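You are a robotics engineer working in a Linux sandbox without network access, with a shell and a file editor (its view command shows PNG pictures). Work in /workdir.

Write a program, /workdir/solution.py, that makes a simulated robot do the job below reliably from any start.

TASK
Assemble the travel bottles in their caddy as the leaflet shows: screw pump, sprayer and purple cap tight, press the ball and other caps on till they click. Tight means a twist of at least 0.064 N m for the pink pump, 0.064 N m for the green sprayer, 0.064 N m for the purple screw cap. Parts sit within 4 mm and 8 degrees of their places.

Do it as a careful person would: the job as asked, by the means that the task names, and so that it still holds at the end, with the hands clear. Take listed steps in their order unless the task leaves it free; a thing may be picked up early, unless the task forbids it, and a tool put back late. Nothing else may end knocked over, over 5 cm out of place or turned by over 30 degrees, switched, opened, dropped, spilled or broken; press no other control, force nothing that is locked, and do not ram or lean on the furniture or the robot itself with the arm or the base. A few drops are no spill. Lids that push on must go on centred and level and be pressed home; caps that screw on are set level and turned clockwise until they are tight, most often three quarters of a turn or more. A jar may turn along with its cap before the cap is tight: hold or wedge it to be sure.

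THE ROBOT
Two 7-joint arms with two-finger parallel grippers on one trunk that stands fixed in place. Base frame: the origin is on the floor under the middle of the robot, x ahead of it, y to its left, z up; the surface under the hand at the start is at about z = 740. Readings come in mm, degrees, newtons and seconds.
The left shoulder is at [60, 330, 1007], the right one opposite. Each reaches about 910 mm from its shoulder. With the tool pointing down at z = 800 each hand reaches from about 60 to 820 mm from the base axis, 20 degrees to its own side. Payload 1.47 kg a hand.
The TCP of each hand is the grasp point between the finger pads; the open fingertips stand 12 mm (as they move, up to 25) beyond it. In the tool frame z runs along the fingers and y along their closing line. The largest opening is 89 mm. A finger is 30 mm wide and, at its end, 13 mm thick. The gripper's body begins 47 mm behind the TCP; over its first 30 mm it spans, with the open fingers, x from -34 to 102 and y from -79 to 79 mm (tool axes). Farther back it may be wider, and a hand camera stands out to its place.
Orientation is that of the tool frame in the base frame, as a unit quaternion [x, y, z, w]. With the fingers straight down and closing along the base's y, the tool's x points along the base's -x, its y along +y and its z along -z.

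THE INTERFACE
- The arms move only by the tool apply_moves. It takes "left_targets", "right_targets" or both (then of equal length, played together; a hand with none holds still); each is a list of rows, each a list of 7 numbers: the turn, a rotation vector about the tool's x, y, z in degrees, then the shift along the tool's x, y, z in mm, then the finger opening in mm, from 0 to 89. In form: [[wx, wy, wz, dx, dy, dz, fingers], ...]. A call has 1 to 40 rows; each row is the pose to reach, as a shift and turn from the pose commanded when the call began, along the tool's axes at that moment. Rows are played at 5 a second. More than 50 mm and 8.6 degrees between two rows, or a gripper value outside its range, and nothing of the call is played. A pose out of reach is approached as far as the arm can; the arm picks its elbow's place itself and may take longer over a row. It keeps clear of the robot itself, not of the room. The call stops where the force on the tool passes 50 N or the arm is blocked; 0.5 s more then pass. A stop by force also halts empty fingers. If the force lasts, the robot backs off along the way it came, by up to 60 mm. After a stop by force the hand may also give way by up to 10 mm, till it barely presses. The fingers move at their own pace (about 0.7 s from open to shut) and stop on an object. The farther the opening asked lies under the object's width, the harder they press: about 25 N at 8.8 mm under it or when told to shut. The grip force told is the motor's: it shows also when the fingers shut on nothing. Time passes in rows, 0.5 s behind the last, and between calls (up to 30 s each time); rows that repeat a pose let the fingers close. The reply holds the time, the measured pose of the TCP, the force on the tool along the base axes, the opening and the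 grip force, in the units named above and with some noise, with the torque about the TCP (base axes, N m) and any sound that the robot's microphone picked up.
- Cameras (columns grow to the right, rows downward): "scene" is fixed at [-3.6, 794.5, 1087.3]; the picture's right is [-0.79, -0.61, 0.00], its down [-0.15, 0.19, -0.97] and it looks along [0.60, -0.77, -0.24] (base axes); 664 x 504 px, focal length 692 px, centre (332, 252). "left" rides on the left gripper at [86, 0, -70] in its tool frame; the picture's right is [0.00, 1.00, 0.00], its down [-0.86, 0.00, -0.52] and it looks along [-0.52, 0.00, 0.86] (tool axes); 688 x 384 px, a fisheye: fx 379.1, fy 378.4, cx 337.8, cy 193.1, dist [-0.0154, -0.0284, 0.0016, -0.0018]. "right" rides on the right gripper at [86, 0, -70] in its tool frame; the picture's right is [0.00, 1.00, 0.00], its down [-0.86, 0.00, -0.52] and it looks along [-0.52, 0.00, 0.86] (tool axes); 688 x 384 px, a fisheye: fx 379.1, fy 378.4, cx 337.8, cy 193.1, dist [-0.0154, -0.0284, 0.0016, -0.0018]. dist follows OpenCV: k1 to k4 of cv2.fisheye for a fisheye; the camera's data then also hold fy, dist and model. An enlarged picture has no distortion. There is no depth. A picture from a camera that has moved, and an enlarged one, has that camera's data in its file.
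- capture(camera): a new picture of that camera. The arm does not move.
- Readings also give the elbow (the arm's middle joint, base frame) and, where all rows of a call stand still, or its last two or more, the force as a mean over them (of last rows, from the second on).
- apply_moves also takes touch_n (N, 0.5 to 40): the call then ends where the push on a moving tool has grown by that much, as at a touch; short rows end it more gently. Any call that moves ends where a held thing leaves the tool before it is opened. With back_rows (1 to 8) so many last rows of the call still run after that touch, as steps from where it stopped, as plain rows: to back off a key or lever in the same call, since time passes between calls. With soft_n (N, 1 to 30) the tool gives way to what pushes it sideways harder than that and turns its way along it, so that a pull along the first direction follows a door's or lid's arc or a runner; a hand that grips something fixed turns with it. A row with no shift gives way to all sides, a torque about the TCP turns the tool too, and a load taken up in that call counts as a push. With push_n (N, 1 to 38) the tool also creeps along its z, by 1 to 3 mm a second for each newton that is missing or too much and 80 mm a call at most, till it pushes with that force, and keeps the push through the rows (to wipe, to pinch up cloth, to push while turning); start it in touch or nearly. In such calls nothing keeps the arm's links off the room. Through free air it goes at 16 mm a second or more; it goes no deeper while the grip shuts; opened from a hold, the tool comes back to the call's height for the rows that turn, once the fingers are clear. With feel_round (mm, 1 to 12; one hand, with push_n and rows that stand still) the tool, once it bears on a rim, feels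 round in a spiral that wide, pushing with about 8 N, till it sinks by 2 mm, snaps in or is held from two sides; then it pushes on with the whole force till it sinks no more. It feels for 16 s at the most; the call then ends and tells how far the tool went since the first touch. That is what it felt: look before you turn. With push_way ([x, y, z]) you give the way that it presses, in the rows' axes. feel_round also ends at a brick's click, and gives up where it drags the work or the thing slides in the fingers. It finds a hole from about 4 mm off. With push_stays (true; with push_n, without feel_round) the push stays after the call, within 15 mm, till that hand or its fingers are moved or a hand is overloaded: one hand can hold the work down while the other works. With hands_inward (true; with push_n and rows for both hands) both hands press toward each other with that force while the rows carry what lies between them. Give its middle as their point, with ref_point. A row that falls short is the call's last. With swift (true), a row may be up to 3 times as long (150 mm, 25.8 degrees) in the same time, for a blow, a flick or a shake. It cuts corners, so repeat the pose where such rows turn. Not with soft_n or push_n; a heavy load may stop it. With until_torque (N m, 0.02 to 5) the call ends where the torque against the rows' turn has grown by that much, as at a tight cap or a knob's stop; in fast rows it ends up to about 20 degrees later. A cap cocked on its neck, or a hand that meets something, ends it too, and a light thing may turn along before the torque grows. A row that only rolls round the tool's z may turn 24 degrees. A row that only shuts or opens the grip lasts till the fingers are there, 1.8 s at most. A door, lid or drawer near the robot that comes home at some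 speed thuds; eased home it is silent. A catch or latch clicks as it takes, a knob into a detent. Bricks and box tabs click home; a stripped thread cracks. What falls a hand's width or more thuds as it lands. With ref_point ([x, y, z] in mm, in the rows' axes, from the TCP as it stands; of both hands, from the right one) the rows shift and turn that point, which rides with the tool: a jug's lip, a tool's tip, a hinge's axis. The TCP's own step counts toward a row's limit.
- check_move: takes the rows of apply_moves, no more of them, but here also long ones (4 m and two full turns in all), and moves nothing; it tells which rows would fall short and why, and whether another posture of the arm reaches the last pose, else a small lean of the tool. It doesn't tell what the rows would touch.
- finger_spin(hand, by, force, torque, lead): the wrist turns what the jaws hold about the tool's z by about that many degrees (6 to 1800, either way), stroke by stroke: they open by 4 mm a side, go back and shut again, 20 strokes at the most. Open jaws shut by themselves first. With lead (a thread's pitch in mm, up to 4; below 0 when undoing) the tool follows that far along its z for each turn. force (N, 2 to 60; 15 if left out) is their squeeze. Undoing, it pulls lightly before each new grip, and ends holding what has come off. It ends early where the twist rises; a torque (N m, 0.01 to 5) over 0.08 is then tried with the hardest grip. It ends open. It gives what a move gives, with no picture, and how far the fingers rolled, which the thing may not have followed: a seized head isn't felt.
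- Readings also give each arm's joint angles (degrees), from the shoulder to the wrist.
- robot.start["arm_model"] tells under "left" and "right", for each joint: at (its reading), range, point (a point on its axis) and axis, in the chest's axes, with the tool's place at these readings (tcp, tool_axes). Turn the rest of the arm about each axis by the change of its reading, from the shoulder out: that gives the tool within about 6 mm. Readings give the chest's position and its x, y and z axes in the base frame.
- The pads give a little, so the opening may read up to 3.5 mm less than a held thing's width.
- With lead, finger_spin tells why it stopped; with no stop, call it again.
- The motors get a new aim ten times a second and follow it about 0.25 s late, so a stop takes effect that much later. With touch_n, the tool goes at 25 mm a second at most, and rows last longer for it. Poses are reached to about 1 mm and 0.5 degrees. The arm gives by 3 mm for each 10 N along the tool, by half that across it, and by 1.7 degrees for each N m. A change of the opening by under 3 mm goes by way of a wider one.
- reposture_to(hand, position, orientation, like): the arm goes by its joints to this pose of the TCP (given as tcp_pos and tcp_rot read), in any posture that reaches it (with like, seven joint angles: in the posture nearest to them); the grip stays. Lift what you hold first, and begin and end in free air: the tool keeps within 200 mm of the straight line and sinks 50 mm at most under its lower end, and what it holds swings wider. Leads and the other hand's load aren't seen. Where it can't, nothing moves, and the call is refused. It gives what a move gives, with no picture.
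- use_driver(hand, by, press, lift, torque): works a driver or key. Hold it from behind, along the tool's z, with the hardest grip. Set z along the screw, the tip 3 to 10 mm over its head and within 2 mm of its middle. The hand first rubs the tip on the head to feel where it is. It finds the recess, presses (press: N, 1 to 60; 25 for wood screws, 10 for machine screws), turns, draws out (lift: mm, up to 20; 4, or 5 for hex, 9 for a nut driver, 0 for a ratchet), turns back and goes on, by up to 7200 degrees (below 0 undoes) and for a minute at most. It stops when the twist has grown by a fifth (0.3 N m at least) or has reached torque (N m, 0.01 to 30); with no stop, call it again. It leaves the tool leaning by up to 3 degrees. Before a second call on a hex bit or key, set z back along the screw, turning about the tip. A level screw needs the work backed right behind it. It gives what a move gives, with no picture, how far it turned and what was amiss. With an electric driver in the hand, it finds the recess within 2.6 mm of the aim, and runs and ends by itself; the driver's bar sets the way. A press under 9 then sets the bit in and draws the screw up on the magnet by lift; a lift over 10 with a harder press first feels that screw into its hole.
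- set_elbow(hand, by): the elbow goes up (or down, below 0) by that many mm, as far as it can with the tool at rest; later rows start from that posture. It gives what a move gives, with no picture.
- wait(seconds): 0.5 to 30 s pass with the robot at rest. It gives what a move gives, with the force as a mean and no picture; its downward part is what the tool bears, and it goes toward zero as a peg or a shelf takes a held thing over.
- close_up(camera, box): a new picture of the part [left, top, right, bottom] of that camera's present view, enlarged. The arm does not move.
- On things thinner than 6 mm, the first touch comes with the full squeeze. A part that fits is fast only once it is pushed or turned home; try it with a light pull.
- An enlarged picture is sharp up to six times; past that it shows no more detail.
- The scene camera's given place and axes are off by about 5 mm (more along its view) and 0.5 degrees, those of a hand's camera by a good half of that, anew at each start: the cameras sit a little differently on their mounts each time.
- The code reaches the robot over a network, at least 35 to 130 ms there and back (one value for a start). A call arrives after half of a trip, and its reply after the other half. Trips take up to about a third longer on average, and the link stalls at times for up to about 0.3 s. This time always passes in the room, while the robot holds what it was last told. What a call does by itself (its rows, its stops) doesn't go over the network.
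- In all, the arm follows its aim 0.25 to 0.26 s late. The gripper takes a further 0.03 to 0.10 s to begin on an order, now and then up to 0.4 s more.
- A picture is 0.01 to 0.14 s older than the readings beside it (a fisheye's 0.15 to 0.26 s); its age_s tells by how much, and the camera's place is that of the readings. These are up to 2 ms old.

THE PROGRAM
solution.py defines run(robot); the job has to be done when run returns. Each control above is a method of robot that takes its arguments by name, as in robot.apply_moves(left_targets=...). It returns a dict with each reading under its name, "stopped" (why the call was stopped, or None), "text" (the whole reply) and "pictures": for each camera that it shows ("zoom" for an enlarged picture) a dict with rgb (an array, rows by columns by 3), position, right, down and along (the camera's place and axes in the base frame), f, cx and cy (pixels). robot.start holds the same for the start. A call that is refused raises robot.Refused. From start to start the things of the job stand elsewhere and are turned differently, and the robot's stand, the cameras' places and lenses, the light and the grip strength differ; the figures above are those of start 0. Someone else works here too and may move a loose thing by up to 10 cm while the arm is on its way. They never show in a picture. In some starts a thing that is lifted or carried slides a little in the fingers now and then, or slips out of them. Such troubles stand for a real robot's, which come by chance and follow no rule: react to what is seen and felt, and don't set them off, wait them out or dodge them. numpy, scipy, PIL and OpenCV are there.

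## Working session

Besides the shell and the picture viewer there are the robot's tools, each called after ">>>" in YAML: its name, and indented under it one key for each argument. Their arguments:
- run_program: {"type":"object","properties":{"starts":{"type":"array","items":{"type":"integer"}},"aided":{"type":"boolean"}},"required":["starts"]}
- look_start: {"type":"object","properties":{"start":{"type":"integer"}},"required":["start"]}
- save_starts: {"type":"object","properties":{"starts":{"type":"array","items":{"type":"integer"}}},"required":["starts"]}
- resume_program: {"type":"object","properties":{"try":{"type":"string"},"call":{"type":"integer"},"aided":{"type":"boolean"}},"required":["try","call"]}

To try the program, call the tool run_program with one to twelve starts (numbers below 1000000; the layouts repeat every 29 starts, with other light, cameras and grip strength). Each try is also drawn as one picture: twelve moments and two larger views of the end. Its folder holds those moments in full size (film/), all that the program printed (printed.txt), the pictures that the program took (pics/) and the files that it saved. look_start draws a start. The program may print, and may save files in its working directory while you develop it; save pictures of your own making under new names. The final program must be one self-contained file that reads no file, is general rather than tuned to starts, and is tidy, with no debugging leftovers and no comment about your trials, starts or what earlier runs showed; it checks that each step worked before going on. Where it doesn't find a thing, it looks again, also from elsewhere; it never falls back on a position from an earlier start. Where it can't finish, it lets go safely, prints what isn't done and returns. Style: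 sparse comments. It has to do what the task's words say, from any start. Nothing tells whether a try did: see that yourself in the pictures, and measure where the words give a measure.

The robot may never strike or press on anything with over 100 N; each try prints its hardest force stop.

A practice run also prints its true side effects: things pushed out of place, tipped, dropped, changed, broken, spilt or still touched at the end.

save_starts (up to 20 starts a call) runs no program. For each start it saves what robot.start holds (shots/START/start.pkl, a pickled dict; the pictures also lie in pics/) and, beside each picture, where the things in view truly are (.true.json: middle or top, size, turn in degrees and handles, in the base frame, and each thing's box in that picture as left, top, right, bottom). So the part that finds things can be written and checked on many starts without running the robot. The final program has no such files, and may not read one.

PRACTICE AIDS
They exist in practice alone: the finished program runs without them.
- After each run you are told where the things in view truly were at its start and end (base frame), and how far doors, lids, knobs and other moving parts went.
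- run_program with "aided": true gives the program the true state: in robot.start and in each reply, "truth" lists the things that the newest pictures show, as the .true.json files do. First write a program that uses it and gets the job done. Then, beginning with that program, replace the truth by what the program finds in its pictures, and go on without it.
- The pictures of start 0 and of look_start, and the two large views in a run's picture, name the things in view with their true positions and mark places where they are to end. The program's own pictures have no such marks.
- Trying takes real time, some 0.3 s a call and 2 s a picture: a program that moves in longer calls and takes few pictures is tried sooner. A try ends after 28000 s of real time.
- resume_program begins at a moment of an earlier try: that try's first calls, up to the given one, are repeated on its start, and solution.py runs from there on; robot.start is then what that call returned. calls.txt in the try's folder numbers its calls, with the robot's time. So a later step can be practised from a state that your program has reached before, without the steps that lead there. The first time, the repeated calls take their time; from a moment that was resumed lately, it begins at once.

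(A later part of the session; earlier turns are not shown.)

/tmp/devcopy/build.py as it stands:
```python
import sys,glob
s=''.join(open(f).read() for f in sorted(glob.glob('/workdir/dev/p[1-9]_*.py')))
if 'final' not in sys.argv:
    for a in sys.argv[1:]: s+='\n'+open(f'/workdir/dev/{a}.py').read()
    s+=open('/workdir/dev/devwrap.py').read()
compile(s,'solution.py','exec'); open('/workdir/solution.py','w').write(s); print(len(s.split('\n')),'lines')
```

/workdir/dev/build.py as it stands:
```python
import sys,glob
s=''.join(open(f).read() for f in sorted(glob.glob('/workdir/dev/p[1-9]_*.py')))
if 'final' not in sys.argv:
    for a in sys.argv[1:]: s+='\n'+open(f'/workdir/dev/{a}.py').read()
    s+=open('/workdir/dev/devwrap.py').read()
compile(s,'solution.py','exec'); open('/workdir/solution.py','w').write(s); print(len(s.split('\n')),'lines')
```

>>> run_program:
  starts: [326,331,332,333,334,335,336,337,338,339,340,347]
  aided: true

```text
start 326: the program ran to its end; ended at 950 s after 770 calls; force stops 0; side effects: none; picture: runs/044_start326/film.png
truly, at the start (base frame, mm): white bottle caddy middle [492.0, -46.0, 762.0], turned -112.0 degrees; pink travel bottle middle [401.0, 208.0, 786.0], turned 91.0 degrees; green travel bottle middle [672.0, 154.0, 786.0], turned -65.0 degrees; purple travel bottle middle [561.0, 220.0, 786.0], turned 92.0 degrees; pink pump middle [708.0, 77.0, 757.0], turned -178.0 degrees; pink bottle cap middle [361.0, -88.0, 753.0], turned -98.0 degrees; green sprayer middle [756.0, -229.0, 758.0], turned 7.0 degrees; green bottle cap middle [479.0, -224.0, 761.0], turned -38.0 degrees; white roller ball middle [620.0, -125.0, 769.0], turned -90.0 degrees; purple screw cap middle [709.0,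 -259.0, 755.0], turned 84.0 degrees; lilac t-shirt middle [647.0, 448.0, 788.0]; white washing basket middle [625.0, 440.0, 785.0], turned -180.0 degrees; travel bottle leaflet middle [849.0, 70.0, 873.0], turned -89.0 degrees; blue felt board middle [535.0, -40.0, 744.0], turned -90.0 degrees; wooden pump rack middle [620.0, -200.0, 780.0], turned -90.0 degrees
truly, at the end (base frame, mm): white bottle caddy middle [500.0, -42.0, 762.0], turned -113.0 degrees; pink travel bottle middle [523.0, 13.0, 790.0], turned 70.0 degrees; green travel bottle middle [500.0, -42.0, 790.0], turned -125.0 degrees; purple travel bottle middle [476.0, -97.0, 790.0], turned 24.0 degrees; pink pump middle [523.0, 13.0, 810.0], turned 84.0 degrees; pink bottle cap middle [523.0, 13.0, 847.0], turned 2.0 degrees; green sprayer middle [500.0, -42.0, 809.0], turned -107.0 degrees; green bottle cap middle [500.0, -42.0, 846.0], turned -5.0 degrees; white roller ball middle [476.0, -97.0, 832.0], turned -114.0 degrees; purple screw cap middle [476.0, -97.0, 832.0], turned 73.0 degrees; folded lilac t-shirt middle [569.0, -534.0, 769.0], turned -89.0 degrees; lilac t-shirt middle [647.0, 448.0, 788.0]; white washing basket middle [625.0, 440.0, 785.0], turned -180.0 degrees; folded lilac t-shirt middle [586.0, -529.0, 749.0], turned -91.0 degrees
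All parts are in place and fast.
finished 9 calls 770 sim 950.4 cpu 100

start 331: the program ran to its end; ended at 905 s after 720 calls; force stops 0; side effects: none; picture: runs/044_start331/film.png
truly, at the start (base frame, mm): white bottle caddy middle [401.0, 220.0, 762.0], turned 103.0 degrees; pink travel bottle middle [631.0, 166.0, 786.0], turned -56.0 degrees; green travel bottle middle [542.0, 229.0, 786.0], turned 120.0 degrees; purple travel bottle middle [577.0, 334.0, 786.0], turned 70.0 degrees; pink pump middle [394.0, -108.0, 762.0], turned -92.0 degrees; pink bottle cap middle [418.0, -65.0, 762.0], turned 50.0 degrees; green sprayer middle [797.0, -184.0, 758.0], turned -119.0 degrees; green bottle cap middle [687.0, 164.0, 753.0], turned 91.0 degrees; white roller ball middle [616.0, -21.0, 769.0], turned -90.0 degrees; purple screw cap middle [395.0, 17.0, 763.0], turned 167.0 degrees; wooden pump rack middle [616.0, -96.0, 780.0], turned -90.0 degrees; blue felt board middle [531.0, 64.0, 744.0], turned -90.0 degrees; folded lilac t-shirt middle [569.0, -434.0, 769.0], turned -89.0 degrees; folded lilac t-shirt middle [586.0, -429.0, 749.0], turned -91.0 degrees; lilac t-shirt middle [647.0, 548.0, 788.0]; white washing basket middle [625.0, 540.0, 785.0], turned -180.0 degrees
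truly, at the end (base frame, mm): white bottle caddy middle [430.0, 215.0, 762.0], turned 102.0 degrees; pink travel bottle middle [444.0, 156.0, 790.0], turned -68.0 degrees; green travel bottle middle [430.0, 215.0, 790.0], turned 96.0 degrees; purple travel bottle middle [417.0, 274.0, 790.0], turned 26.0 degrees; pink pump middle [444.0, 156.0, 810.0], turned -147.0 degrees; pink bottle cap middle [444.0, 156.0, 847.0], turned 104.0 degrees; green sprayer middle [430.0, 215.0, 809.0], turned 70.0 degrees; green bottle cap middle [430.0, 215.0, 846.0], turned 103.0 degrees; white roller ball middle [417.0, 274.0, 832.0], turned -58.0 degrees; purple screw cap middle [417.0, 274.0, 832.0], turned -150.0 degrees; folded lilac t-shirt middle [569.0, -434.0, 769.0], turned -89.0 degrees; white washing basket middle [625.0, 540.0, 785.0], turned -180.0 degrees; lilac t-shirt middle [647.0, 548.0, 788.0]; folded lilac t-shirt middle [586.0, -429.0, 749.0], turned -91.0 degrees
All parts are in place and fast.
finished 9 calls 720 sim 904.7 cpu 85

start 332: the program ran to its end; ended at 906 s after 740 calls; force stops 0; side effects: none; picture: runs/044_start332/film.png
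truly, at the start (base frame, mm): white bottle caddy middle [368.0, 38.0, 762.0], turned -89.0 degrees; pink travel bottle middle [274.0, -121.0, 786.0], turned 165.0 degrees; green travel bottle middle [445.0, 284.0, 786.0], turned 72.0 degrees; purple travel bottle middle [298.0, 133.0, 786.0], turned -142.0 degrees; pink pump middle [438.0, 27.0, 762.0], turned 3.0 degrees; pink bottle cap middle [333.0, -154.0, 762.0], turned 141.0 degrees; green sprayer middle [348.0, -230.0, 766.0], turned 15.0 degrees; green bottle cap middle [486.0, 23.0, 761.0], turned 138.0 degrees; white roller ball middle [467.0, -73.0, 769.0], turned -95.0 degrees; purple screw cap middle [280.0, 44.0, 763.0], turned 175.0 degrees; wooden pump rack middle [460.0, -148.0, 780.0], turned -95.0 degrees; blue felt board middle [390.0, 20.0, 744.0], turned -95.0 degrees; lilac t-shirt middle [497.0, 498.0, 788.0]; folded lilac t-shirt middle [419.0, -484.0, 769.0], turned -89.0 degrees; travel bottle leaflet middle [722.0, 86.0, 873.0], turned -104.0 degrees; white washing basket middle [475.0, 490.0, 785.0], turned -180.0 degrees
truly, at the end (base frame, mm): white bottle caddy middle [377.0, 37.0, 762.0], turned -90.0 degrees; pink travel bottle middle [377.0, 97.0, 790.0], turned -172.0 degrees; green travel bottle middle [378.0, 37.0, 790.0], turned 30.0 degrees; purple travel bottle middle [377.0, -23.0, 790.0], turned -168.0 degrees; pink pump middle [377.0, 97.0, 810.0], turned -119.0 degrees; pink bottle cap middle [377.0, 97.0, 847.0], turned 176.0 degrees; green sprayer middle [378.0, 37.0, 809.0], turned 134.0 degrees; green bottle cap middle [378.0, 37.0, 846.0], turned 179.0 degrees; white roller ball middle [377.0, -23.0, 832.0], turned -101.0 degrees; purple screw cap middle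 [377.0, -23.0, 832.0], turned 131.0 degrees; lilac t-shirt middle [497.0, 498.0, 788.0]; white washing basket middle [475.0, 490.0, 785.0], turned -180.0 degrees; folded lilac t-shirt middle [419.0, -484.0, 769.0], turned -89.0 degrees; folded lilac t-shirt middle [436.0, -479.0, 749.0], turned -91.0 degrees
All parts are in place and fast.
finished 9 calls 740 sim 905.8 cpu 103

start 333: the program ran to its end; ended at 959 s after 728 calls; force stops 0; side effects: none; picture: runs/044_start333/film.png
truly, at the start (base frame, mm): white bottle caddy middle [510.0, 132.0, 762.0], turned 177.0 degrees; pink travel bottle middle [471.0, 323.0, 786.0], turned 164.0 degrees; green travel bottle middle [566.0, 296.0, 786.0], turned -53.0 degrees; purple travel bottle middle [312.0, 448.0, 757.0], turned 3.0 degrees; pink pump middle [344.0, 140.0, 765.0], turned -106.0 degrees; pink bottle cap middle [264.0, -83.0, 754.0], turned -160.0 degrees; green sprayer middle [327.0, 10.0, 766.0], turned 177.0 degrees; green bottle cap middle [357.0, 198.0, 761.0], turned -49.0 degrees; white roller ball middle [520.0, 25.0, 769.0], turned -90.0 degrees; purple screw cap middle [353.0, -94.0, 763.0], turned 112.0 degrees; wooden pump rack middle [520.0, -50.0, 780.0], turned -90.0 degrees; blue felt board middle [435.0, 110.0, 744.0], turned -90.0 degrees; lilac t-shirt middle [547.0, 598.0, 788.0]; white washing basket middle [525.0, 590.0, 785.0], turned -180.0 degrees; travel bottle leaflet middle [774.0, 181.0, 873.0], turned -101.0 degrees; folded lilac t-shirt middle [469.0, -384.0, 769.0], turned -89.0 degrees
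truly, at the end (base frame, mm): white bottle caddy middle [519.0, 129.0, 762.0], turned 175.0 degrees; pink travel bottle middle [579.0, 124.0, 790.0], turned 146.0 degrees; green travel bottle middle [519.0, 130.0, 790.0], turned -75.0 degrees; purple travel bottle middle [459.0, 135.0, 790.0], turned -111.0 degrees; pink pump middle [579.0, 124.0, 810.0], turned 5.0 degrees; pink bottle cap middle [579.0, 124.0, 847.0], turned -132.0 degrees; green sprayer middle [519.0, 130.0, 809.0], turned -164.0 degrees; green bottle cap middle [519.0, 130.0, 846.0], turned -49.0 degrees; white roller ball middle [459.0, 135.0, 832.0], turned -96.0 degrees; purple screw cap middle [459.0, 135.0, 832.0], turned 75.0 degrees; lilac t-shirt middle [547.0, 598.0, 788.0]; white washing basket middle [525.0, 590.0, 785.0], turned -180.0 degrees; folded lilac t-shirt middle [469.0, -384.0, 769.0], turned -89.0 degrees; folded lilac t-shirt middle [486.0, -379.0, 749.0], turned -91.0 degrees
All parts are in place and fast.
finished 9 calls 728 sim 959.1 cpu 95

start 334: the program ran to its end; ended at 1186 s after 950 calls; force stops 0; side effects: none; picture: runs/044_start334/film.png
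truly, at the start (base frame, mm): white bottle caddy middle [569.0, 141.0, 762.0], turned 75.0 degrees; pink travel bottle middle [356.0, -64.0, 786.0], turned 162.0 degrees; green travel bottle middle [349.0, 97.0, 786.0], turned -97.0 degrees; purple travel bottle middle [482.0, 159.0, 786.0], turned 112.0 degrees; pink pump middle [309.0, -280.0, 765.0], turned -121.0 degrees; pink bottle cap middle [620.0, -296.0, 752.0], turned -90.0 degrees; green sprayer middle [516.0, -413.0, 758.0], turned 119.0 degrees; green bottle cap middle [479.0, -281.0, 761.0], turned 172.0 degrees; white roller ball middle [541.0, -166.0, 769.0], turned -93.0 degrees; purple screw cap middle [502.0, -19.0, 763.0], turned 48.0 degrees; wooden pump rack middle [538.0, -241.0, 780.0], turned -93.0 degrees; blue felt board middle [460.0, -77.0, 744.0], turned -93.0 degrees; lilac t-shirt middle [548.0, 398.0, 788.0]; white washing basket middle [525.0, 390.0, 785.0], turned 180.0 degrees; folded lilac t-shirt middle [469.0, -584.0, 769.0], turned -89.0 degrees; folded lilac t-shirt middle [486.0, -579.0, 749.0], turned -91.0 degrees
truly, at the end (base frame, mm): white bottle caddy middle [581.0, 120.0, 762.0], turned 74.0 degrees; pink travel bottle middle [564.0, 63.0, 790.0], turned 153.0 degrees; green travel bottle middle [581.0, 121.0, 790.0], turned -131.0 degrees; purple travel bottle middle [597.0, 179.0, 790.0], turned 62.0 degrees; pink pump middle [564.0, 63.0, 810.0], turned 27.0 degrees; pink bottle cap middle [564.0, 63.0, 847.0], turned -107.0 degrees; green sprayer middle [581.0, 121.0, 809.0], turned -94.0 degrees; green bottle cap middle [581.0, 121.0, 846.0], turned -95.0 degrees; purple screw cap middle [597.0, 179.0, 832.0], turned 59.0 degrees; lilac t-shirt middle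 [548.0, 398.0, 788.0]; folded lilac t-shirt middle [469.0, -584.0, 769.0], turned -89.0 degrees; white washing basket middle [525.0, 390.0, 785.0], turned 180.0 degrees; folded lilac t-shirt middle [486.0, -579.0, 749.0], turned -91.0 degrees
TROUBLE 579 the fingers missed the purple screw cap
Setback: the fingers missed the purple screw cap.
TROUBLE 764 the right arm was stopped on its way (stopped in row 18 (right hand): the held thing left the tool; the commanded pose is now the measured one)
Setback: the right arm was stopped on its way (stopped in row 18 (right hand): the held thing left the tool; the commanded pose is now the measured one).
All parts are in place and fast.
finished 9 calls 950 sim 1186.3 cpu 153

start 335: the program ran to its end; ended at 1050 s after 801 calls; force stops 0; side effects: none; picture: runs/044_start335/film.png
truly, at the start (base frame, mm): white bottle caddy middle [405.0, -40.0, 762.0], turned -90.0 degrees; pink travel bottle middle [327.0, 238.0, 786.0], turned -83.0 degrees; green travel bottle middle [517.0, -53.0, 786.0], turned -127.0 degrees; purple travel bottle middle [526.0, 200.0, 786.0], turned 68.0 degrees; pink pump middle [337.0, -266.0, 761.0], turned -61.0 degrees; pink bottle cap middle [444.0, -200.0, 762.0], turned -8.0 degrees; green sprayer middle [609.0, -99.0, 758.0], turned -137.0 degrees; green bottle cap middle [594.0, -272.0, 753.0], turned -159.0 degrees; white roller ball middle [520.0, -125.0, 769.0], turned -90.0 degrees; purple screw cap middle [330.0, -148.0, 763.0], turned -10.0 degrees; wooden pump rack middle [520.0, -200.0, 780.0], turned -90.0 degrees; blue felt board middle [435.0, -40.0, 744.0], turned -90.0 degrees; folded lilac t-shirt middle [469.0, -534.0, 769.0], turned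 -89.0 degrees; folded lilac t-shirt middle [486.0, -529.0, 749.0], turned -91.0 degrees
truly, at the end (base frame, mm): white bottle caddy middle [415.0, -41.0, 762.0], turned -90.0 degrees; pink travel bottle middle [416.0, 19.0, 790.0], turned -106.0 degrees; green travel bottle middle [416.0, -41.0, 790.0], turned -135.0 degrees; purple travel bottle middle [415.0, -101.0, 790.0], turned 26.0 degrees; pink pump middle [416.0, 19.0, 810.0], turned -122.0 degrees; pink bottle cap middle [416.0, 19.0, 847.0], turned -25.0 degrees; green sprayer middle [416.0, -41.0, 809.0], turned -149.0 degrees; green bottle cap middle [416.0, -41.0, 846.0], turned -106.0 degrees; purple screw cap middle [415.0, -101.0, 832.0], turned 41.0 degrees; lilac t-shirt middle [547.0, 448.0, 788.0]; white washing basket middle [525.0, 440.0, 785.0], turned -180.0 degrees; folded lilac t-shirt middle [469.0, -534.0, 769.0], turned -89.0 degrees; folded lilac t-shirt middle [486.0, -529.0, 749.0], turned -91.0 degrees
TROUBLE 650 the fingers missed the green cap
Setback: the fingers missed the green cap.
All parts are in place and fast.
finished 9 calls 801 sim 1049.6 cpu 107

start 336: the program ran to its end; ended at 871 s after 737 calls; force stops 0; side effects: none; picture: runs/044_start336/film.png
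truly, at the start (base frame, mm): white bottle caddy middle [614.0, 149.0, 762.0], turned 34.0 degrees; pink travel bottle middle [563.0, 257.0, 786.0], turned 10.0 degrees; green travel bottle middle [412.0, -2.0, 786.0], turned 3.0 degrees; purple travel bottle middle [534.0, 316.0, 786.0], turned 147.0 degrees; pink pump middle [579.0, 39.0, 761.0], turned -168.0 degrees; pink bottle cap middle [422.0, -112.0, 762.0], turned 167.0 degrees; green sprayer middle [397.0, -192.0, 753.0], turned -109.0 degrees; green bottle cap middle [406.0, 131.0, 761.0], turned 155.0 degrees; white roller ball middle [620.0, -25.0, 769.0], turned -90.0 degrees; purple screw cap middle [497.0, -122.0, 763.0], turned -46.0 degrees; wooden pump rack middle [620.0, -100.0, 780.0], turned -90.0 degrees; folded lilac t-shirt middle [569.0, -434.0, 769.0], turned -89.0 degrees; folded lilac t-shirt middle [586.0, -429.0, 749.0], turned -91.0 degrees; blue felt board middle [535.0, 60.0, 744.0], turned -90.0 degrees
truly, at the end (base frame, mm): white bottle caddy middle [625.0, 148.0, 762.0], turned 32.0 degrees; pink travel bottle middle [574.0, 116.0, 790.0], turned -12.0 degrees; green travel bottle middle [625.0, 148.0, 790.0], turned 47.0 degrees; purple travel bottle middle [675.0, 180.0, 790.0], turned 131.0 degrees; pink pump middle [574.0, 116.0, 810.0], turned 1.0 degrees; pink bottle cap middle [574.0, 116.0, 847.0], turned 177.0 degrees; green sprayer middle [625.0, 148.0, 809.0], turned -19.0 degrees; green bottle cap middle [625.0, 148.0, 846.0], turned -169.0 degrees; white roller ball middle [675.0, 180.0, 832.0], turned -61.0 degrees; purple screw cap middle [675.0, 180.0, 832.0], turned -2.0 degrees; folded lilac t-shirt middle [569.0, -434.0, 769.0], turned -89.0 degrees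; white washing basket middle [625.0, 540.0, 785.0], turned -180.0 degrees; lilac t-shirt middle [647.0, 548.0, 788.0]; folded lilac t-shirt middle [586.0, -429.0, 749.0], turned -91.0 degrees
All parts are in place and fast.
finished 9 calls 737 sim 871.2 cpu 84

start 337: the program ran to its end; ended at 1030 s after 825 calls; force stops 0; side effects: none; picture: runs/044_start337/film.png
truly, at the start (base frame, mm): white bottle caddy middle [357.0, 14.0, 762.0], turned -14.0 degrees; pink travel bottle middle [620.0, 166.0, 757.0], turned -91.0 degrees; green travel bottle middle [489.0, 228.0, 786.0], turned 72.0 degrees; purple travel bottle middle [438.0, 165.0, 786.0], turned -132.0 degrees; pink pump middle [574.0, -10.0, 754.0], turned 81.0 degrees; pink bottle cap middle [610.0, 45.0, 754.0], turned -69.0 degrees; green sprayer middle [637.0, -198.0, 758.0], turned 17.0 degrees; green bottle cap middle [514.0, 65.0, 761.0], turned -144.0 degrees; white roller ball middle [520.0, -25.0, 769.0], turned -90.0 degrees; purple screw cap middle [411.0, -132.0, 763.0], turned -25.0 degrees; wooden pump rack middle [520.0, -100.0, 780.0], turned -90.0 degrees; blue felt board middle [435.0, 60.0, 744.0], turned -90.0 degrees; folded lilac t-shirt middle [469.0, -434.0, 769.0], turned -89.0 degrees
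truly, at the end (base frame, mm): white bottle caddy middle [375.0, 10.0, 762.0], turned -12.0 degrees; pink travel bottle middle [316.0, 22.0, 790.0], turned 133.0 degrees; green travel bottle middle [375.0, 10.0, 790.0], turned 38.0 degrees; purple travel bottle middle [434.0, -2.0, 790.0], turned -154.0 degrees; pink pump middle [316.0, 22.0, 810.0], turned -55.0 degrees; pink bottle cap middle [316.0, 22.0, 847.0], turned -48.0 degrees; green sprayer middle [375.0, 10.0, 809.0], turned 134.0 degrees; green bottle cap middle [375.0, 10.0, 846.0], turned -140.0 degrees; white roller ball middle [434.0, -2.0, 832.0], turned -101.0 degrees; purple screw cap middle [434.0, -2.0, 832.0], turned -62.0 degrees; lilac t-shirt middle [547.0, 548.0, 788.0]; white washing basket middle [525.0, 540.0, 785.0], turned -180.0 degrees; folded lilac t-shirt middle [469.0, -434.0, 769.0], turned -89.0 degrees; folded lilac t-shirt middle [486.0, -429.0, 749.0], turned -91.0 degrees
All parts are in place and fast.
finished 9 calls 825 sim 1029.6 cpu 122

start 338: the program ran to its end; ended at 899 s after 749 calls; force stops 0; side effects: none; picture: runs/044_start338/film.png
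truly, at the start (base frame, mm): white bottle caddy middle [388.0, -122.0, 762.0], turned 104.0 degrees; pink travel bottle middle [331.0, 46.0, 786.0], turned -125.0 degrees; green travel bottle middle [303.0, 137.0, 786.0], turned -171.0 degrees; purple travel bottle middle [506.0, 149.0, 786.0], turned 80.0 degrees; pink pump middle [596.0, -257.0, 754.0], turned 26.0 degrees; pink bottle cap middle [429.0, -325.0, 762.0], turned 153.0 degrees; green sprayer middle [550.0, 46.0, 761.0], turned 167.0 degrees; green bottle cap middle [567.0, -77.0, 761.0], turned 151.0 degrees; white roller ball middle [524.0, -133.0, 769.0], turned -89.0 degrees; purple screw cap middle [253.0, -95.0, 755.0], turned -117.0 degrees; blue felt board middle [437.0, -50.0, 744.0], turned -89.0 degrees; wooden pump rack middle [526.0, -209.0, 780.0], turned -89.0 degrees; travel bottle leaflet middle [742.0, -58.0, 873.0], turned -93.0 degrees; lilac t-shirt middle [547.0, 448.0, 788.0]; white washing basket middle [525.0, 440.0, 785.0], turned -180.0 degrees; folded lilac t-shirt middle [469.0, -534.0, 769.0], turned -89.0 degrees
truly, at the end (base frame, mm): white bottle caddy middle [396.0, -115.0, 762.0], turned 104.0 degrees; pink travel bottle middle [411.0, -173.0, 790.0], turned -157.0 degrees; green travel bottle middle [396.0, -115.0, 790.0], turned -176.0 degrees; purple travel bottle middle [381.0, -57.0, 790.0], turned 49.0 degrees; pink pump middle [411.0, -173.0, 810.0], turned -100.0 degrees; pink bottle cap middle [411.0, -173.0, 847.0], turned 146.0 degrees; green sprayer middle [396.0, -115.0, 809.0], turned -74.0 degrees; green bottle cap middle [396.0, -115.0, 846.0], turned 124.0 degrees; white roller ball middle [381.0, -57.0, 832.0], turned -95.0 degrees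; purple screw cap middle [381.0, -57.0, 832.0], turned -61.0 degrees; lilac t-shirt middle [547.0, 448.0, 788.0]; folded lilac t-shirt middle [469.0, -534.0, 769.0], turned -89.0 degrees; white washing basket middle [525.0, 440.0, 785.0], turned -180.0 degrees; folded lilac t-shirt middle [486.0, -529.0, 749.0], turned -91.0 degrees
All parts are in place and fast.
finished 9 calls 749 sim 898.9 cpu 96

start 339: the program ran to its end; ended at 876 s after 728 calls; force stops 0; side effects: none; picture: runs/044_start339/film.png
truly, at the start (base frame, mm): white bottle caddy middle [481.0, 168.0, 762.0], turned -6.0 degrees; pink travel bottle middle [568.0, 258.0, 786.0], turned 46.0 degrees; green travel bottle middle [429.0, 420.0, 778.0], turned 14.0 degrees; purple travel bottle middle [371.0, 249.0, 778.0], turned 127.0 degrees; pink pump middle [454.0, -18.0, 761.0], turned -80.0 degrees; pink bottle cap middle [408.0, -3.0, 762.0], turned 45.0 degrees; green sprayer middle [728.0, 240.0, 754.0], turned 150.0 degrees; green bottle cap middle [524.0, -91.0, 761.0], turned -147.0 degrees; white roller ball middle [620.0, 25.0, 769.0], turned -90.0 degrees; purple screw cap middle [574.0, 90.0, 763.0], turned 162.0 degrees; wooden pump rack middle [620.0, -50.0, 780.0], turned -90.0 degrees; blue felt board middle [535.0, 110.0, 744.0], turned -90.0 degrees; folded lilac t-shirt middle [569.0, -384.0, 769.0], turned -89.0 degrees; folded lilac t-shirt middle [586.0, -379.0, 749.0], turned -91.0 degrees
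truly, at the end (base frame, mm): white bottle caddy middle [492.0, 167.0, 762.0], turned -7.0 degrees; pink travel bottle middle [432.0, 174.0, 790.0], turned 24.0 degrees; green travel bottle middle [492.0, 167.0, 790.0], turned -24.0 degrees; purple travel bottle middle [550.0, 159.0, 790.0], turned 119.0 degrees; pink pump middle [432.0, 174.0, 810.0], turned -124.0 degrees; pink bottle cap middle [432.0, 174.0, 847.0], turned 51.0 degrees; green sprayer middle [492.0, 167.0, 809.0], turned -116.0 degrees; green bottle cap middle [492.0, 167.0, 846.0], turned -140.0 degrees; white roller ball middle [550.0, 159.0, 832.0], turned -68.0 degrees; purple screw cap middle [550.0, 159.0, 832.0], turned -179.0 degrees; white washing basket middle [625.0, 590.0, 785.0], turned -180.0 degrees; lilac t-shirt middle [647.0, 598.0, 788.0]; folded lilac t-shirt middle [569.0, -384.0, 769.0], turned -89.0 degrees
All parts are in place and fast.
finished 9 calls 728 sim 876.2 cpu 102

start 340: the program ran to its end; ended at 870 s after 740 calls; force stops 0; side effects: none; picture: runs/044_start340/film.png
truly, at the start (base frame, mm): white bottle caddy middle [397.0, -3.0, 762.0], turned 176.0 degrees; pink travel bottle middle [381.0, -97.0, 786.0], turned -37.0 degrees; green travel bottle middle [457.0, 123.0, 786.0], turned -14.0 degrees; purple travel bottle middle [612.0, 50.0, 786.0], turned 99.0 degrees; pink pump middle [460.0, -366.0, 761.0], turned -152.0 degrees; pink bottle cap middle [374.0, -237.0, 762.0], turned -36.0 degrees; green sprayer middle [633.0, -175.0, 758.0], turned 57.0 degrees; green bottle cap middle [318.0, -289.0, 753.0], turned 133.0 degrees; white roller ball middle [570.0, -175.0, 769.0], turned -90.0 degrees; purple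 screw cap middle [597.0, -98.0, 763.0], turned 82.0 degrees; wooden pump rack middle [570.0, -251.0, 780.0], turned -90.0 degrees; folded lilac t-shirt middle [519.0, -584.0, 769.0], turned -89.0 degrees; folded lilac t-shirt middle [536.0, -579.0, 749.0], turned -91.0 degrees; blue felt board middle [485.0, -90.0, 744.0], turned -90.0 degrees; lilac t-shirt middle [598.0, 398.0, 788.0]; white washing basket middle [575.0, 390.0, 785.0], turned 180.0 degrees
truly, at the end (base frame, mm): white bottle caddy middle [428.0, 0.0, 762.0], turned 177.0 degrees; pink travel bottle middle [488.0, -3.0, 790.0], turned -27.0 degrees; green travel bottle middle [428.0, 0.0, 790.0], turned -32.0 degrees; purple travel bottle middle [368.0, 3.0, 790.0], turned 74.0 degrees; pink pump middle [488.0, -3.0, 810.0], turned -56.0 degrees; pink bottle cap middle [488.0, -3.0, 847.0], turned -15.0 degrees; green sprayer middle [428.0, 0.0, 809.0], turned -36.0 degrees; green bottle cap middle [428.0, 0.0, 846.0], turned 173.0 degrees; white roller ball middle [368.0, 3.0, 832.0], turned -93.0 degrees; purple screw cap middle [368.0, 3.0, 832.0], turned 57.0 degrees; lilac t-shirt middle [598.0, 398.0, 788.0]; white washing basket middle [575.0, 390.0, 785.0], turned 180.0 degrees; folded lilac t-shirt middle [519.0, -584.0, 769.0], turned -89.0 degrees; folded lilac t-shirt middle [536.0, -579.0, 749.0], turned -91.0 degrees
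All parts are in place and fast.
finished 9 calls 740 sim 869.9 cpu 90

start 347: the program ran to its end; ended at 1094 s after 849 calls; force stops 0; side effects: none; picture: runs/044_start347/film.png
truly, at the start (base frame, mm): white bottle caddy middle [489.0, 80.0, 762.0], turned -51.0 degrees; pink travel bottle middle [543.0, 219.0, 786.0], turned -161.0 degrees; green travel bottle middle [579.0, 368.0, 778.0], turned -120.0 degrees; purple travel bottle middle [559.0, 283.0, 786.0], turned -162.0 degrees; pink pump middle [710.0, 148.0, 761.0], turned -47.0 degrees; pink bottle cap middle [530.0, -57.0, 762.0], turned -90.0 degrees; green sprayer middle [654.0, 103.0, 761.0], turned 75.0 degrees; green bottle cap middle [681.0, -253.0, 753.0], turned 174.0 degrees; white roller ball middle [670.0, -25.0, 769.0], turned -90.0 degrees; purple screw cap middle [424.0, -39.0, 752.0], turned 87.0 degrees; white washing basket middle [675.0, 540.0, 785.0], turned 180.0 degrees; lilac t-shirt middle [698.0, 548.0, 788.0]; blue felt board middle [585.0, 60.0, 744.0], turned -90.0 degrees; wooden pump rack middle [670.0, -101.0, 780.0], turned -90.0 degrees
truly, at the end (base frame, mm): white bottle caddy middle [510.0, 76.0, 762.0], turned -51.0 degrees; pink travel bottle middle [472.0, 123.0, 790.0], turned -135.0 degrees; green travel bottle middle [510.0, 77.0, 790.0], turned 141.0 degrees; purple travel bottle middle [548.0, 30.0, 790.0], turned 167.0 degrees; pink pump middle [472.0, 123.0, 810.0], turned -154.0 degrees; pink bottle cap middle [472.0, 123.0, 847.0], turned -63.0 degrees; green sprayer middle [510.0, 77.0, 809.0], turned 114.0 degrees; green bottle cap middle [510.0, 77.0, 846.0], turned 37.0 degrees; purple screw cap middle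 [548.0, 30.0, 832.0], turned -32.0 degrees
TROUBLE 678 the green cap is not where it was
Setback: the green cap is not where it was.
All parts are in place and fast.
finished 9 calls 849 sim 1093.9 cpu 130
```

```bash
cd /workdir/dev; ls; python3 build.py final; wc -l /workdir/solution.py; awk 'length>120' /workdir/solution.py | head; md5sum /workdir/solution.py final_v40.py; diff /workdir/solution.py final_v40.py
```

```text
__pycache__
bak
build.py
cal-0.5.pkl
cal-1.pkl
cal0.pkl
cat.py
collect.py
cover.py
crops.py
devwrap.py
dl.py
e.py
ed.py
elb.py
ends.pkl
errs.py
ex.py
fake.py
final_v40.py
fk.py
held.pkl
ins.py
lg.sh
lib0.py
m_left_0.png
m_left_16.png
m_left_24.png
m_left_8.png
m_right_0.png
m_right_16.png
m_right_24.png
m_right_8.png
m_scene_0.png
m_scene_12.png
m_scene_18.png
m_scene_24.png
m_scene_6.png
mont.py
o0.txt
o1.txt
ok.py
p1_arm.py
p2_shapes.py
p3_view.py
p4_things.py
p5_scene.py
p6_plan.py
p7_job.py
pa.sh
pa0.txt
pa1.txt
pa2.txt
plan_all.py
rect.py
refind.py
show.py
t1.py
t2.py
t3.py
t4.py
t5.py
t6.py
t7.py
t8.py
t9.py
t_ball.py
t_cal.py
t_cal2.py
t_caps.py
t_caps2.py
t_caps3.py
t_col.py
t_col2.py
t_ends.py
t_ends2.py
t_ends3.py
t_first.py
t_first2.py
t_flip.py
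t_flip2.py
t_held.py
t_held2.py
t_held3.py
t_held4.py
t_held5.py
t_hold.py
t_lie.py
t_lie2.py
t_lie3.py
t_loop.py
t_loop2.py
t_out.py
t_settle.py
t_tilt.py
t_tilt2.py
t_tilt3.py
t_tilt4.py
t_tilt5.py
t_touch.py
t_ways.py
topmap.py
truth.py
v.png
v1.png
x_ball.py
x_caps.py
x_drop.py
x_survey.py
x_twist_probe.py
1979 lines
1978 /workdir/solution.py
cfdd86efe638fbb12821abebe58c090e  /workdir/solution.py
8140d9ac7a26523ee28052c13ba14a63  final_v40.py
1343,1347c1343,1346
<         # A load that has slid down would strike the caddy, so the grip is checked before each of the last side steps.
<         carrying, (spots, axes) = arm.carries(), map(np.array, zip(*path))
<         last_stretch = (np.hypot(*(spots - p).T[:2]) < 90.0) & alike(axes, R, 1.0)
<         side_steps = np.hypot(*np.diff(spots, axis=0).T[:2]) > 8.0
<         ends = [*np.flatnonzero(last_stretch[:-1] & side_steps & carrying) + 1, len(path)]
---
>         # A load that has slid down would strike the caddy, so the grip is checked before each step near the goal.
>         carrying, spots = arm.carries(), np.array([q[:2] for q, _ in path])
>         steps = (np.hypot(*np.diff(spots, axis=0).T) > 8.0) & (np.hypot(*(spots[:-1] - p[:2]).T) < 90.0)
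>         ends = [*np.flatnonzero(steps & carrying) + 1, len(path)]
```

```bash
cd /workdir; ls runs | tail -30; grep -n -i -B8 -A6 "missed" runs/044_start334/log.txt | head -80
```

```text
038_start318
039_start311
039_start318
040_start319
040_start320
040_start321
040_start322
040_start323
040_start324
040_start325
040_start326
040_start327
040_start328
040_start329
040_start330
041_start311
042_start311
043_start311
044_start326
044_start331
044_start332
044_start333
044_start334
044_start335
044_start336
044_start337
044_start338
044_start339
044_start340
044_start347
836-    #573 l 8  t692 [504.6 -19.8 838.8] F [ 0.3 -0.3 -0.9] Tz -0.01 w 35.5 g 0.0 j [ 24  27  16 103 -10  50   6] 
837-   > check_loose (v575) purple screw cap
838-    fit purple screw cap [575] like 0.61 moved [-0.1  0.2 -0. ] p[503.1 -19.3 747.3] tilt 0.0 az -0 ERR[ 0.1 -0.3 -0.2] truetilt 0
839-   #576 l 1  t694 [503.  -18.6 812.5] F [-0.6 -0.2  0.6] Tz -0.06 w 35.5 g 0.0 j [ 24  30  16 105 -10  47   7] 
840-   > close_on left purple screw cap [503.1 -19.3 784.4] yaw-38/lean0
841-    #577 l 1 {'touch_n': 4.0} t695 [502.5 -18.7 782.6] F [ 0.   0.7 -1.1] Tz 0.03 w 35.5 g 0.1 j [ 25  33  15 105 -12  44   8] 
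842-    #578 l 2  t696 [503.  -19.3 784.8] F [ 0.3 -0.6  0.7] Tz -0.04 w 35.5 g 0.0 j [ 25  33  15 105 -12  44   8] 
843-    #579 l 1  t697 [502.9 -19.2 784.7] F [0.1 0.7 0.6] Tz -0.01 w 0.0 g 22.1 j [ 25  33  15 105 -12  44   8] 
844:    !! TROUBLE the fingers missed the purple screw cap
845-> withdraw
846- #580 l 1  t699 [503.  -19.2 784.7] F [ 0.3 -1.  -0.1] Tz 0.0 w 24.7 g 0.1 j [ 25  33  15 105 -12  44   8] 
847- > rise left
848-  > way_out left [ 0.  0. 70.]
849-   = way_out (([502.8 -19.5 802.7],yaw-38/lean0),([502.8 -19.5 820.2],yaw-38/lean0),([502.8 -19.5 837.7],yaw-38/lean0),([502.8 -19.5 855.2],yaw-38/lean0)) cpu 0.2
850-  #581 l 4  t700 [502.2 -19.2 856.1] F [-0.4 -0.3  0.6] Tz 0.0 w 24.7 g 0.1 j [ 24  26  17 103  -9  53   6] 
```

```bash
cd /workdir; sed -n 850,900p runs/044_start334/log.txt | cut -c1-220; echo ------; grep -n -i -B8 -A30 "missed" runs/044_start335/log.txt | cut -c1-220 | head -70
```

```text
  #581 l 4  t700 [502.2 -19.2 856.1] F [-0.4 -0.3  0.6] Tz 0.0 w 24.7 g 0.1 j [ 24  26  17 103  -9  53   6] 
 #582 r 1  t701 [ 299.1 -599.9 1060.4] F [ 0.2  0.6 -0.1] Tz -0.01 w 32.5 g 0.1 j [-43 -23  -4 124  -2  79   1] 
 > rise right
> survey 50.00
 > route left [ 375.4  432.4 1060. ] yaw18/lean0
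  #584 l 13  t705 [ 373.2  432.6 1060.3] F [-1.   0.5  0.4] Tz 0.0 w 24.7 g 0.1 j [ -6 -30  -9 129  -5  81   5] 
 > survey_views 50.00
  #585 l 7  t708 [ 440.8  321.7 1049.5] F [ 0.3 -0.8 -0.2] Tz -0.01 w 24.7 g 0.0 j [ 24 -20 -19 123  -7  77 -87] 
  #586 l 5  t710 [ 526.1  178.5 1032.8] F [-0.4 -0.1 -0.1] Tz -0.01 w 24.7 g 0.0 j [  33    2  -15  103    0   74 -109] 
  #587 l 4  t713 [ 549.9  141.9 1029.6] F [ 0.   0.3 -0.5] Tz -0.01 w 24.7 g 0.0 j [  33    9  -13   96    2   75 -115] 
  #592 l 10  t718 [ 630.7   72.3 1071.9] F [ 0.5 -0.4 -0.2] Tz 0.0 w 24.7 g 0.0 j [ 50  10 -24  99 -13  45  15] 
  #593 l 2  t719 [ 630.5   71.5 1071.7] F [ 0.7 -0.1  0.6] Tz 0.04 w 24.7 g 0.1 j [ 52  10 -26  99 -13  45  34] 
  #598 l 6  t724 [ 390.9  221.1 1031.5] F [-0.7  0.3  0. ] Tz -0.01 w 24.7 g 0.0 j [ 46 -50 -17 154 -36  53  48] 
  #603 ELBOW left [-80.9, 452.4, 1237.2] [ 38 -49 -11 154 -29  50  43] []
  #604 l 4  t728 [ 390.1  143.  1071.1] F [-0.2  0.8  0.1] Tz -0.01 w 24.7 g 0.1 j [ 38 -30  -3 131 -11  66  68] 
  #605 l 2  t729 [ 391.   142.3 1070.8] F [ 0.2 -0.2 -0.5] Tz -0.01 w 24.7 g 0.1 j [ 34 -30   0 131  -9  66  82] 
  #610 l 4  t734 [ 551.4  141.2 1070.1] F [ 0.3  0.7 -0.5] Tz 0.01 w 24.7 g 0.0 j [29 10 -9 88  2 82 65] 
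  = survey_views (v589,v591,v595,v597) cpu 0.3
 > find_all (v589,v591,v595,v597)
  #615 l 9  t739 [ 375.2  430.7 1058.4] F [ 0.5 -0.3 -0.2] Tz 0.01 w 24.7 g 0.1 j [ 20 -34 -28 128 -15  82  16] 
  fit rack [591, 614, 602, 609, 597] like 0.67 moved [0.2 0.5 0. ] p[ 538.6 -241.   747.4] tilt 0.0 az -93 ERR[ 0.6 -0.  -0.6] truetilt 0
  > find_caddy (v589,v591,v595,v597)
   > check_caddy (v589,v612,v600,v607)
    fit caddy [589, 612, 600, 607, 597, 614] like 0.46 moved [ 0.2 -0.9  0. ] p[575.8 120.3 747.4] tilt 0.0 az 77 ERR[ 0.8  0.3 -0.6] truetilt 0
   = find_caddy None cpu 2.4
  > find_parts (v589,v591,v595,v597) (purple screw cap,green cap,pink cap)
   = find_parts None cpu 4.1
     found leaflet p[ 681.3 -130.3  739.4] tilt 0.0 az 4
     found basket p[525.3 388.6 739.4] tilt 0.0 az -0
     found shirt p[ 464.5 -582.   739.4] tilt 0.0 az -1
     found rack p[ 538.6 -241.   747.4] tilt 0.0 az -93 ERR[ 0.6 -0.  -0.6] truetilt 0
     found caddy p[575.8 120.3 747.4] tilt 0.0 az 77 ERR[ 0.8  0.3 -0.6] truetilt 0
     found pink bottle p[561.3  62.1 751.4] tilt 0.0 az 0 ERR[ 0.3  0.1 -0.6] truetilt 0
     found green bottle p[574.9 120.4 751.4] tilt 0.0 az 0 ERR[-0.1  0.4 -0.6] truetilt 0
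     found purple bottle p[589.9 179.1 751.4] tilt 0.0 az 0 ERR[ 0.9  0.1 -0.6] truetilt 0
     found pink pump p[561.3  62.1 814.1] tilt 0.0 az 0 ERR[ 0.3  0.1 -1.4] truetilt 0
     found green sprayer p[574.9 120.4 814.4] tilt 0.0 az 0 ERR[-0.1  0.4 -1.1] truetilt 0
     found roller ball p[589.9 179.1 821.6] tilt 0.0 az 0 ERR[0.9 0.1 0.1] truetilt 0
     found purple screw cap p[484.8  31.8 747.6] tilt 0.0 az 1 ERR[0.8 0.8 0.1] truetilt 0
     found green cap p[ 480.  -280.8  747.5] tilt 0.0 az -0 ERR[ 1.   0.2 -0.5] truetilt 0
     found pink cap p[ 605.9 -296.6  751.9] tilt 90.0 az 2 ERR[-0.2 -0.  -0.1] truetilt 90
  = find_all None cpu 7.0
 = survey None cpu 7.3
> steady_caddy
 = steady_caddy False cpu 0.0
> fetch (purple screw cap)
 > plan purple screw cap
  = plan (1.10,42,(left,left)) cpu 1.8
 > study purple screw cap left
  > examine left purple screw cap 
   #616 ELBOW left [-44.7, 365.3, 1283.2] [ 10 -31 -21 129 -11  81  12] []
------
940-    #644 r 10  t848 [ 592.3 -272.4  830.7] F [ 0.1 -0.7  0.4] Tz 0.03 w 34.8 g 0.1 j [ 33  25 -29 111  16  48 -11] 
941-   > check_loose (v646) green cap
942-    fit green cap [646] like 0.49 moved [ 0.1  0.4 -0. ] p[ 593.5 -272.   739.1] tilt 0.0 az 2 ERR[-0.5  0.  -0.9] truetilt 0
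943-   #647 r 1  t850 [ 594.6 -272.   804. ] F [0.1 1.  0.4] Tz 0.0 w 34.8 g 0.1 j [ 32  28 -28 112  18  44 -12] 
944-   > close_on right green cap [ 593.5 -272.   776.2] yaw6/lean0
945-    #648 r 1 {'touch_n': 4.0} t852 [ 593.1 -272.3  774.5] F [0.4 1.1 0.4] Tz 0.01 w 34.8 g 0.1 j [ 31  31 -26 112  20  41 -13] 
946-    #649 r 2  t853 [ 594.  -272.7  775.9] F [0.4 0.  0.1] Tz -0.03 w 34.8 g 0.1 j [ 30  31 -26 112  20  41 -13] 
947-    #650 r 1  t854 [ 594.1 -272.6  775.9] F [-0.1 -0.5 -0.5] Tz 0.0 w 0.0 g 23.2 j [ 30  31 -26 112  20  41 -13] 
948:    !! TROUBLE the fingers missed the green cap
949-> withdraw
950- #651 l 1  t856 [ 363.7  471.  1056.3] F [-0.2 -0.2 -0.6] Tz -0.02 w 44.8 g 0.1 j [ 18 -34 -32 128 -17  83  18] 
951- > rise left
952- #652 r 1  t857 [ 594.1 -272.6  776. ] F [ 0.   0.5 -0.3] Tz -0.02 w 24.7 g 0.0 j [ 30  31 -26 112  20  41 -13] 
953- > rise right
954-  > way_out right [ 0.  0. 70.]
955-   = way_out (([ 593.9 -272.3  793.9],yaw6/lean0),([ 593.9 -272.3  811.4],yaw6/lean0),([ 593.9 -272.3  828.9],yaw6/lean0),([ 593.9 -272.3  846.4],yaw6/lean0)) cpu 0.2
956-  #653 r 4  t858 [ 594.  -271.7  847. ] F [ 0.4 -0.2  0.4] Tz 0.01 w 24.7 g 0.0 j [ 34  24 -31 110  15  50 -10] 
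957-> survey -50.00
958- > route right [ 300. -600. 1060.] yaw-48/lean0
959-  #655 r 13  t862 [ 302.  -599.9 1058.8] F [-0.4 -0.6  0.1] Tz -0.02 w 24.7 g 0.0 j [ 10 -34 -44 123 -23  84  22] 
960- > survey_views -50.00
961-  #656 l 5  t864 [ 364.1  471.2 1055.8] F [ 0.6 -0.1  0.8] Tz -0.03 w 44.8 g 0.1 j [ 44 -48 -46 126 -32  91 -71] 
962-  #657 ELBOW left [-40.3, 345.4, 1286.1] [ -1 -30 -18 128  -9  81 -95] []
963-  #658 l 9  t868 [ 427.1  177.5 1031. ] F [-0.7 -0.2  0.1] Tz -0.01 w 44.8 g 0.1 j [  24  -16   -1  123    0   73 -112] 
964-  #659 l 2  t870 [ 425.9  180.  1031.2] F [-0.4  0.6 -0.7] Tz -0.02 w 44.8 g 0.0 j [  24  -16   -1  123    0   73 -112] 
965-  #664 l 8  t875 [ 504.7  110.7 1069.1] F [0.1 0.4 0.3] Tz -0.03 w 44.8 g 0.0 j [ 12 -16  18 126 -14  44 -20] 
966-  #665 l 4  t877 [ 504.7  109.7 1069.8] F [-0.3 -0.7  0. ] Tz -0.02 w 44.8 g 0.2 j [  3 -17  26 126 -10  44  35] 
967-  #670 l 6  t882 [ 263.8  260.4 1028. ] F [-0.2 -0.8 -0.2] Tz -0.05 w 44.8 g 0.1 j [ 19 -88   9 167  -1  72  22] 
968-  #675 ELBOW left [-201.6, 453.5, 1077.0] [ 27 -87   5 167  -9  73  29] []
969-  #676 l 4  t887 [ 265.2  180.5 1071.2] F [ 0.3 -0.4 -0.5] Tz 0.02 w 44.8 g 0.1 j [ 18 -59  16 145   6  79  57] 
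970-  #677 l 2  t888 [ 264.6  180.8 1070.3] F [ 0.5 -0.4  0.1] Tz 0.02 w 44.8 g 0.1 j [ 13 -60  18 145  10  80  69] 
971-  #682 l 4  t893 [ 422.9  180.6 1071.7] F [ 0.4  0.8 -0.8] Tz 0.0 w 44.8 g 0.0 j [  4 -18  15 117   5  80  63] 
972-  = survey_views (v661,v663,v667,v669) cpu 0.3
973- > find_all (v661,v663,v667,v669)
974-  #687 l 8  t898 [ 357.9  468.  1061.8] F [-0.2  0.2  0.5] Tz 0.01 w 44.8 g 0.1 j [ -4 -31 -16 129  -8  81   8] 
975-  fit rack [663, 686, 669, 667, 684] like 0.54 moved [ 0.3 -0.2  0. ] p[ 521.  -200.7  747. ] tilt 0.0 az -90 ERR[-0.  -0.7 -1. ] truetilt 0
976-  > find_caddy (v661,v663,v667,v669)
977-   > check_caddy (v686,v684,v674,v672)
978-    fit caddy [686, 684, 674, 672, 681, 679] like 0.56 moved [-0.4  0.3  0. ] p[414.5 -40.  747. ] tilt 0.0 az -90 ERR[-0.5 -0.  -1. ] truetilt 0
```

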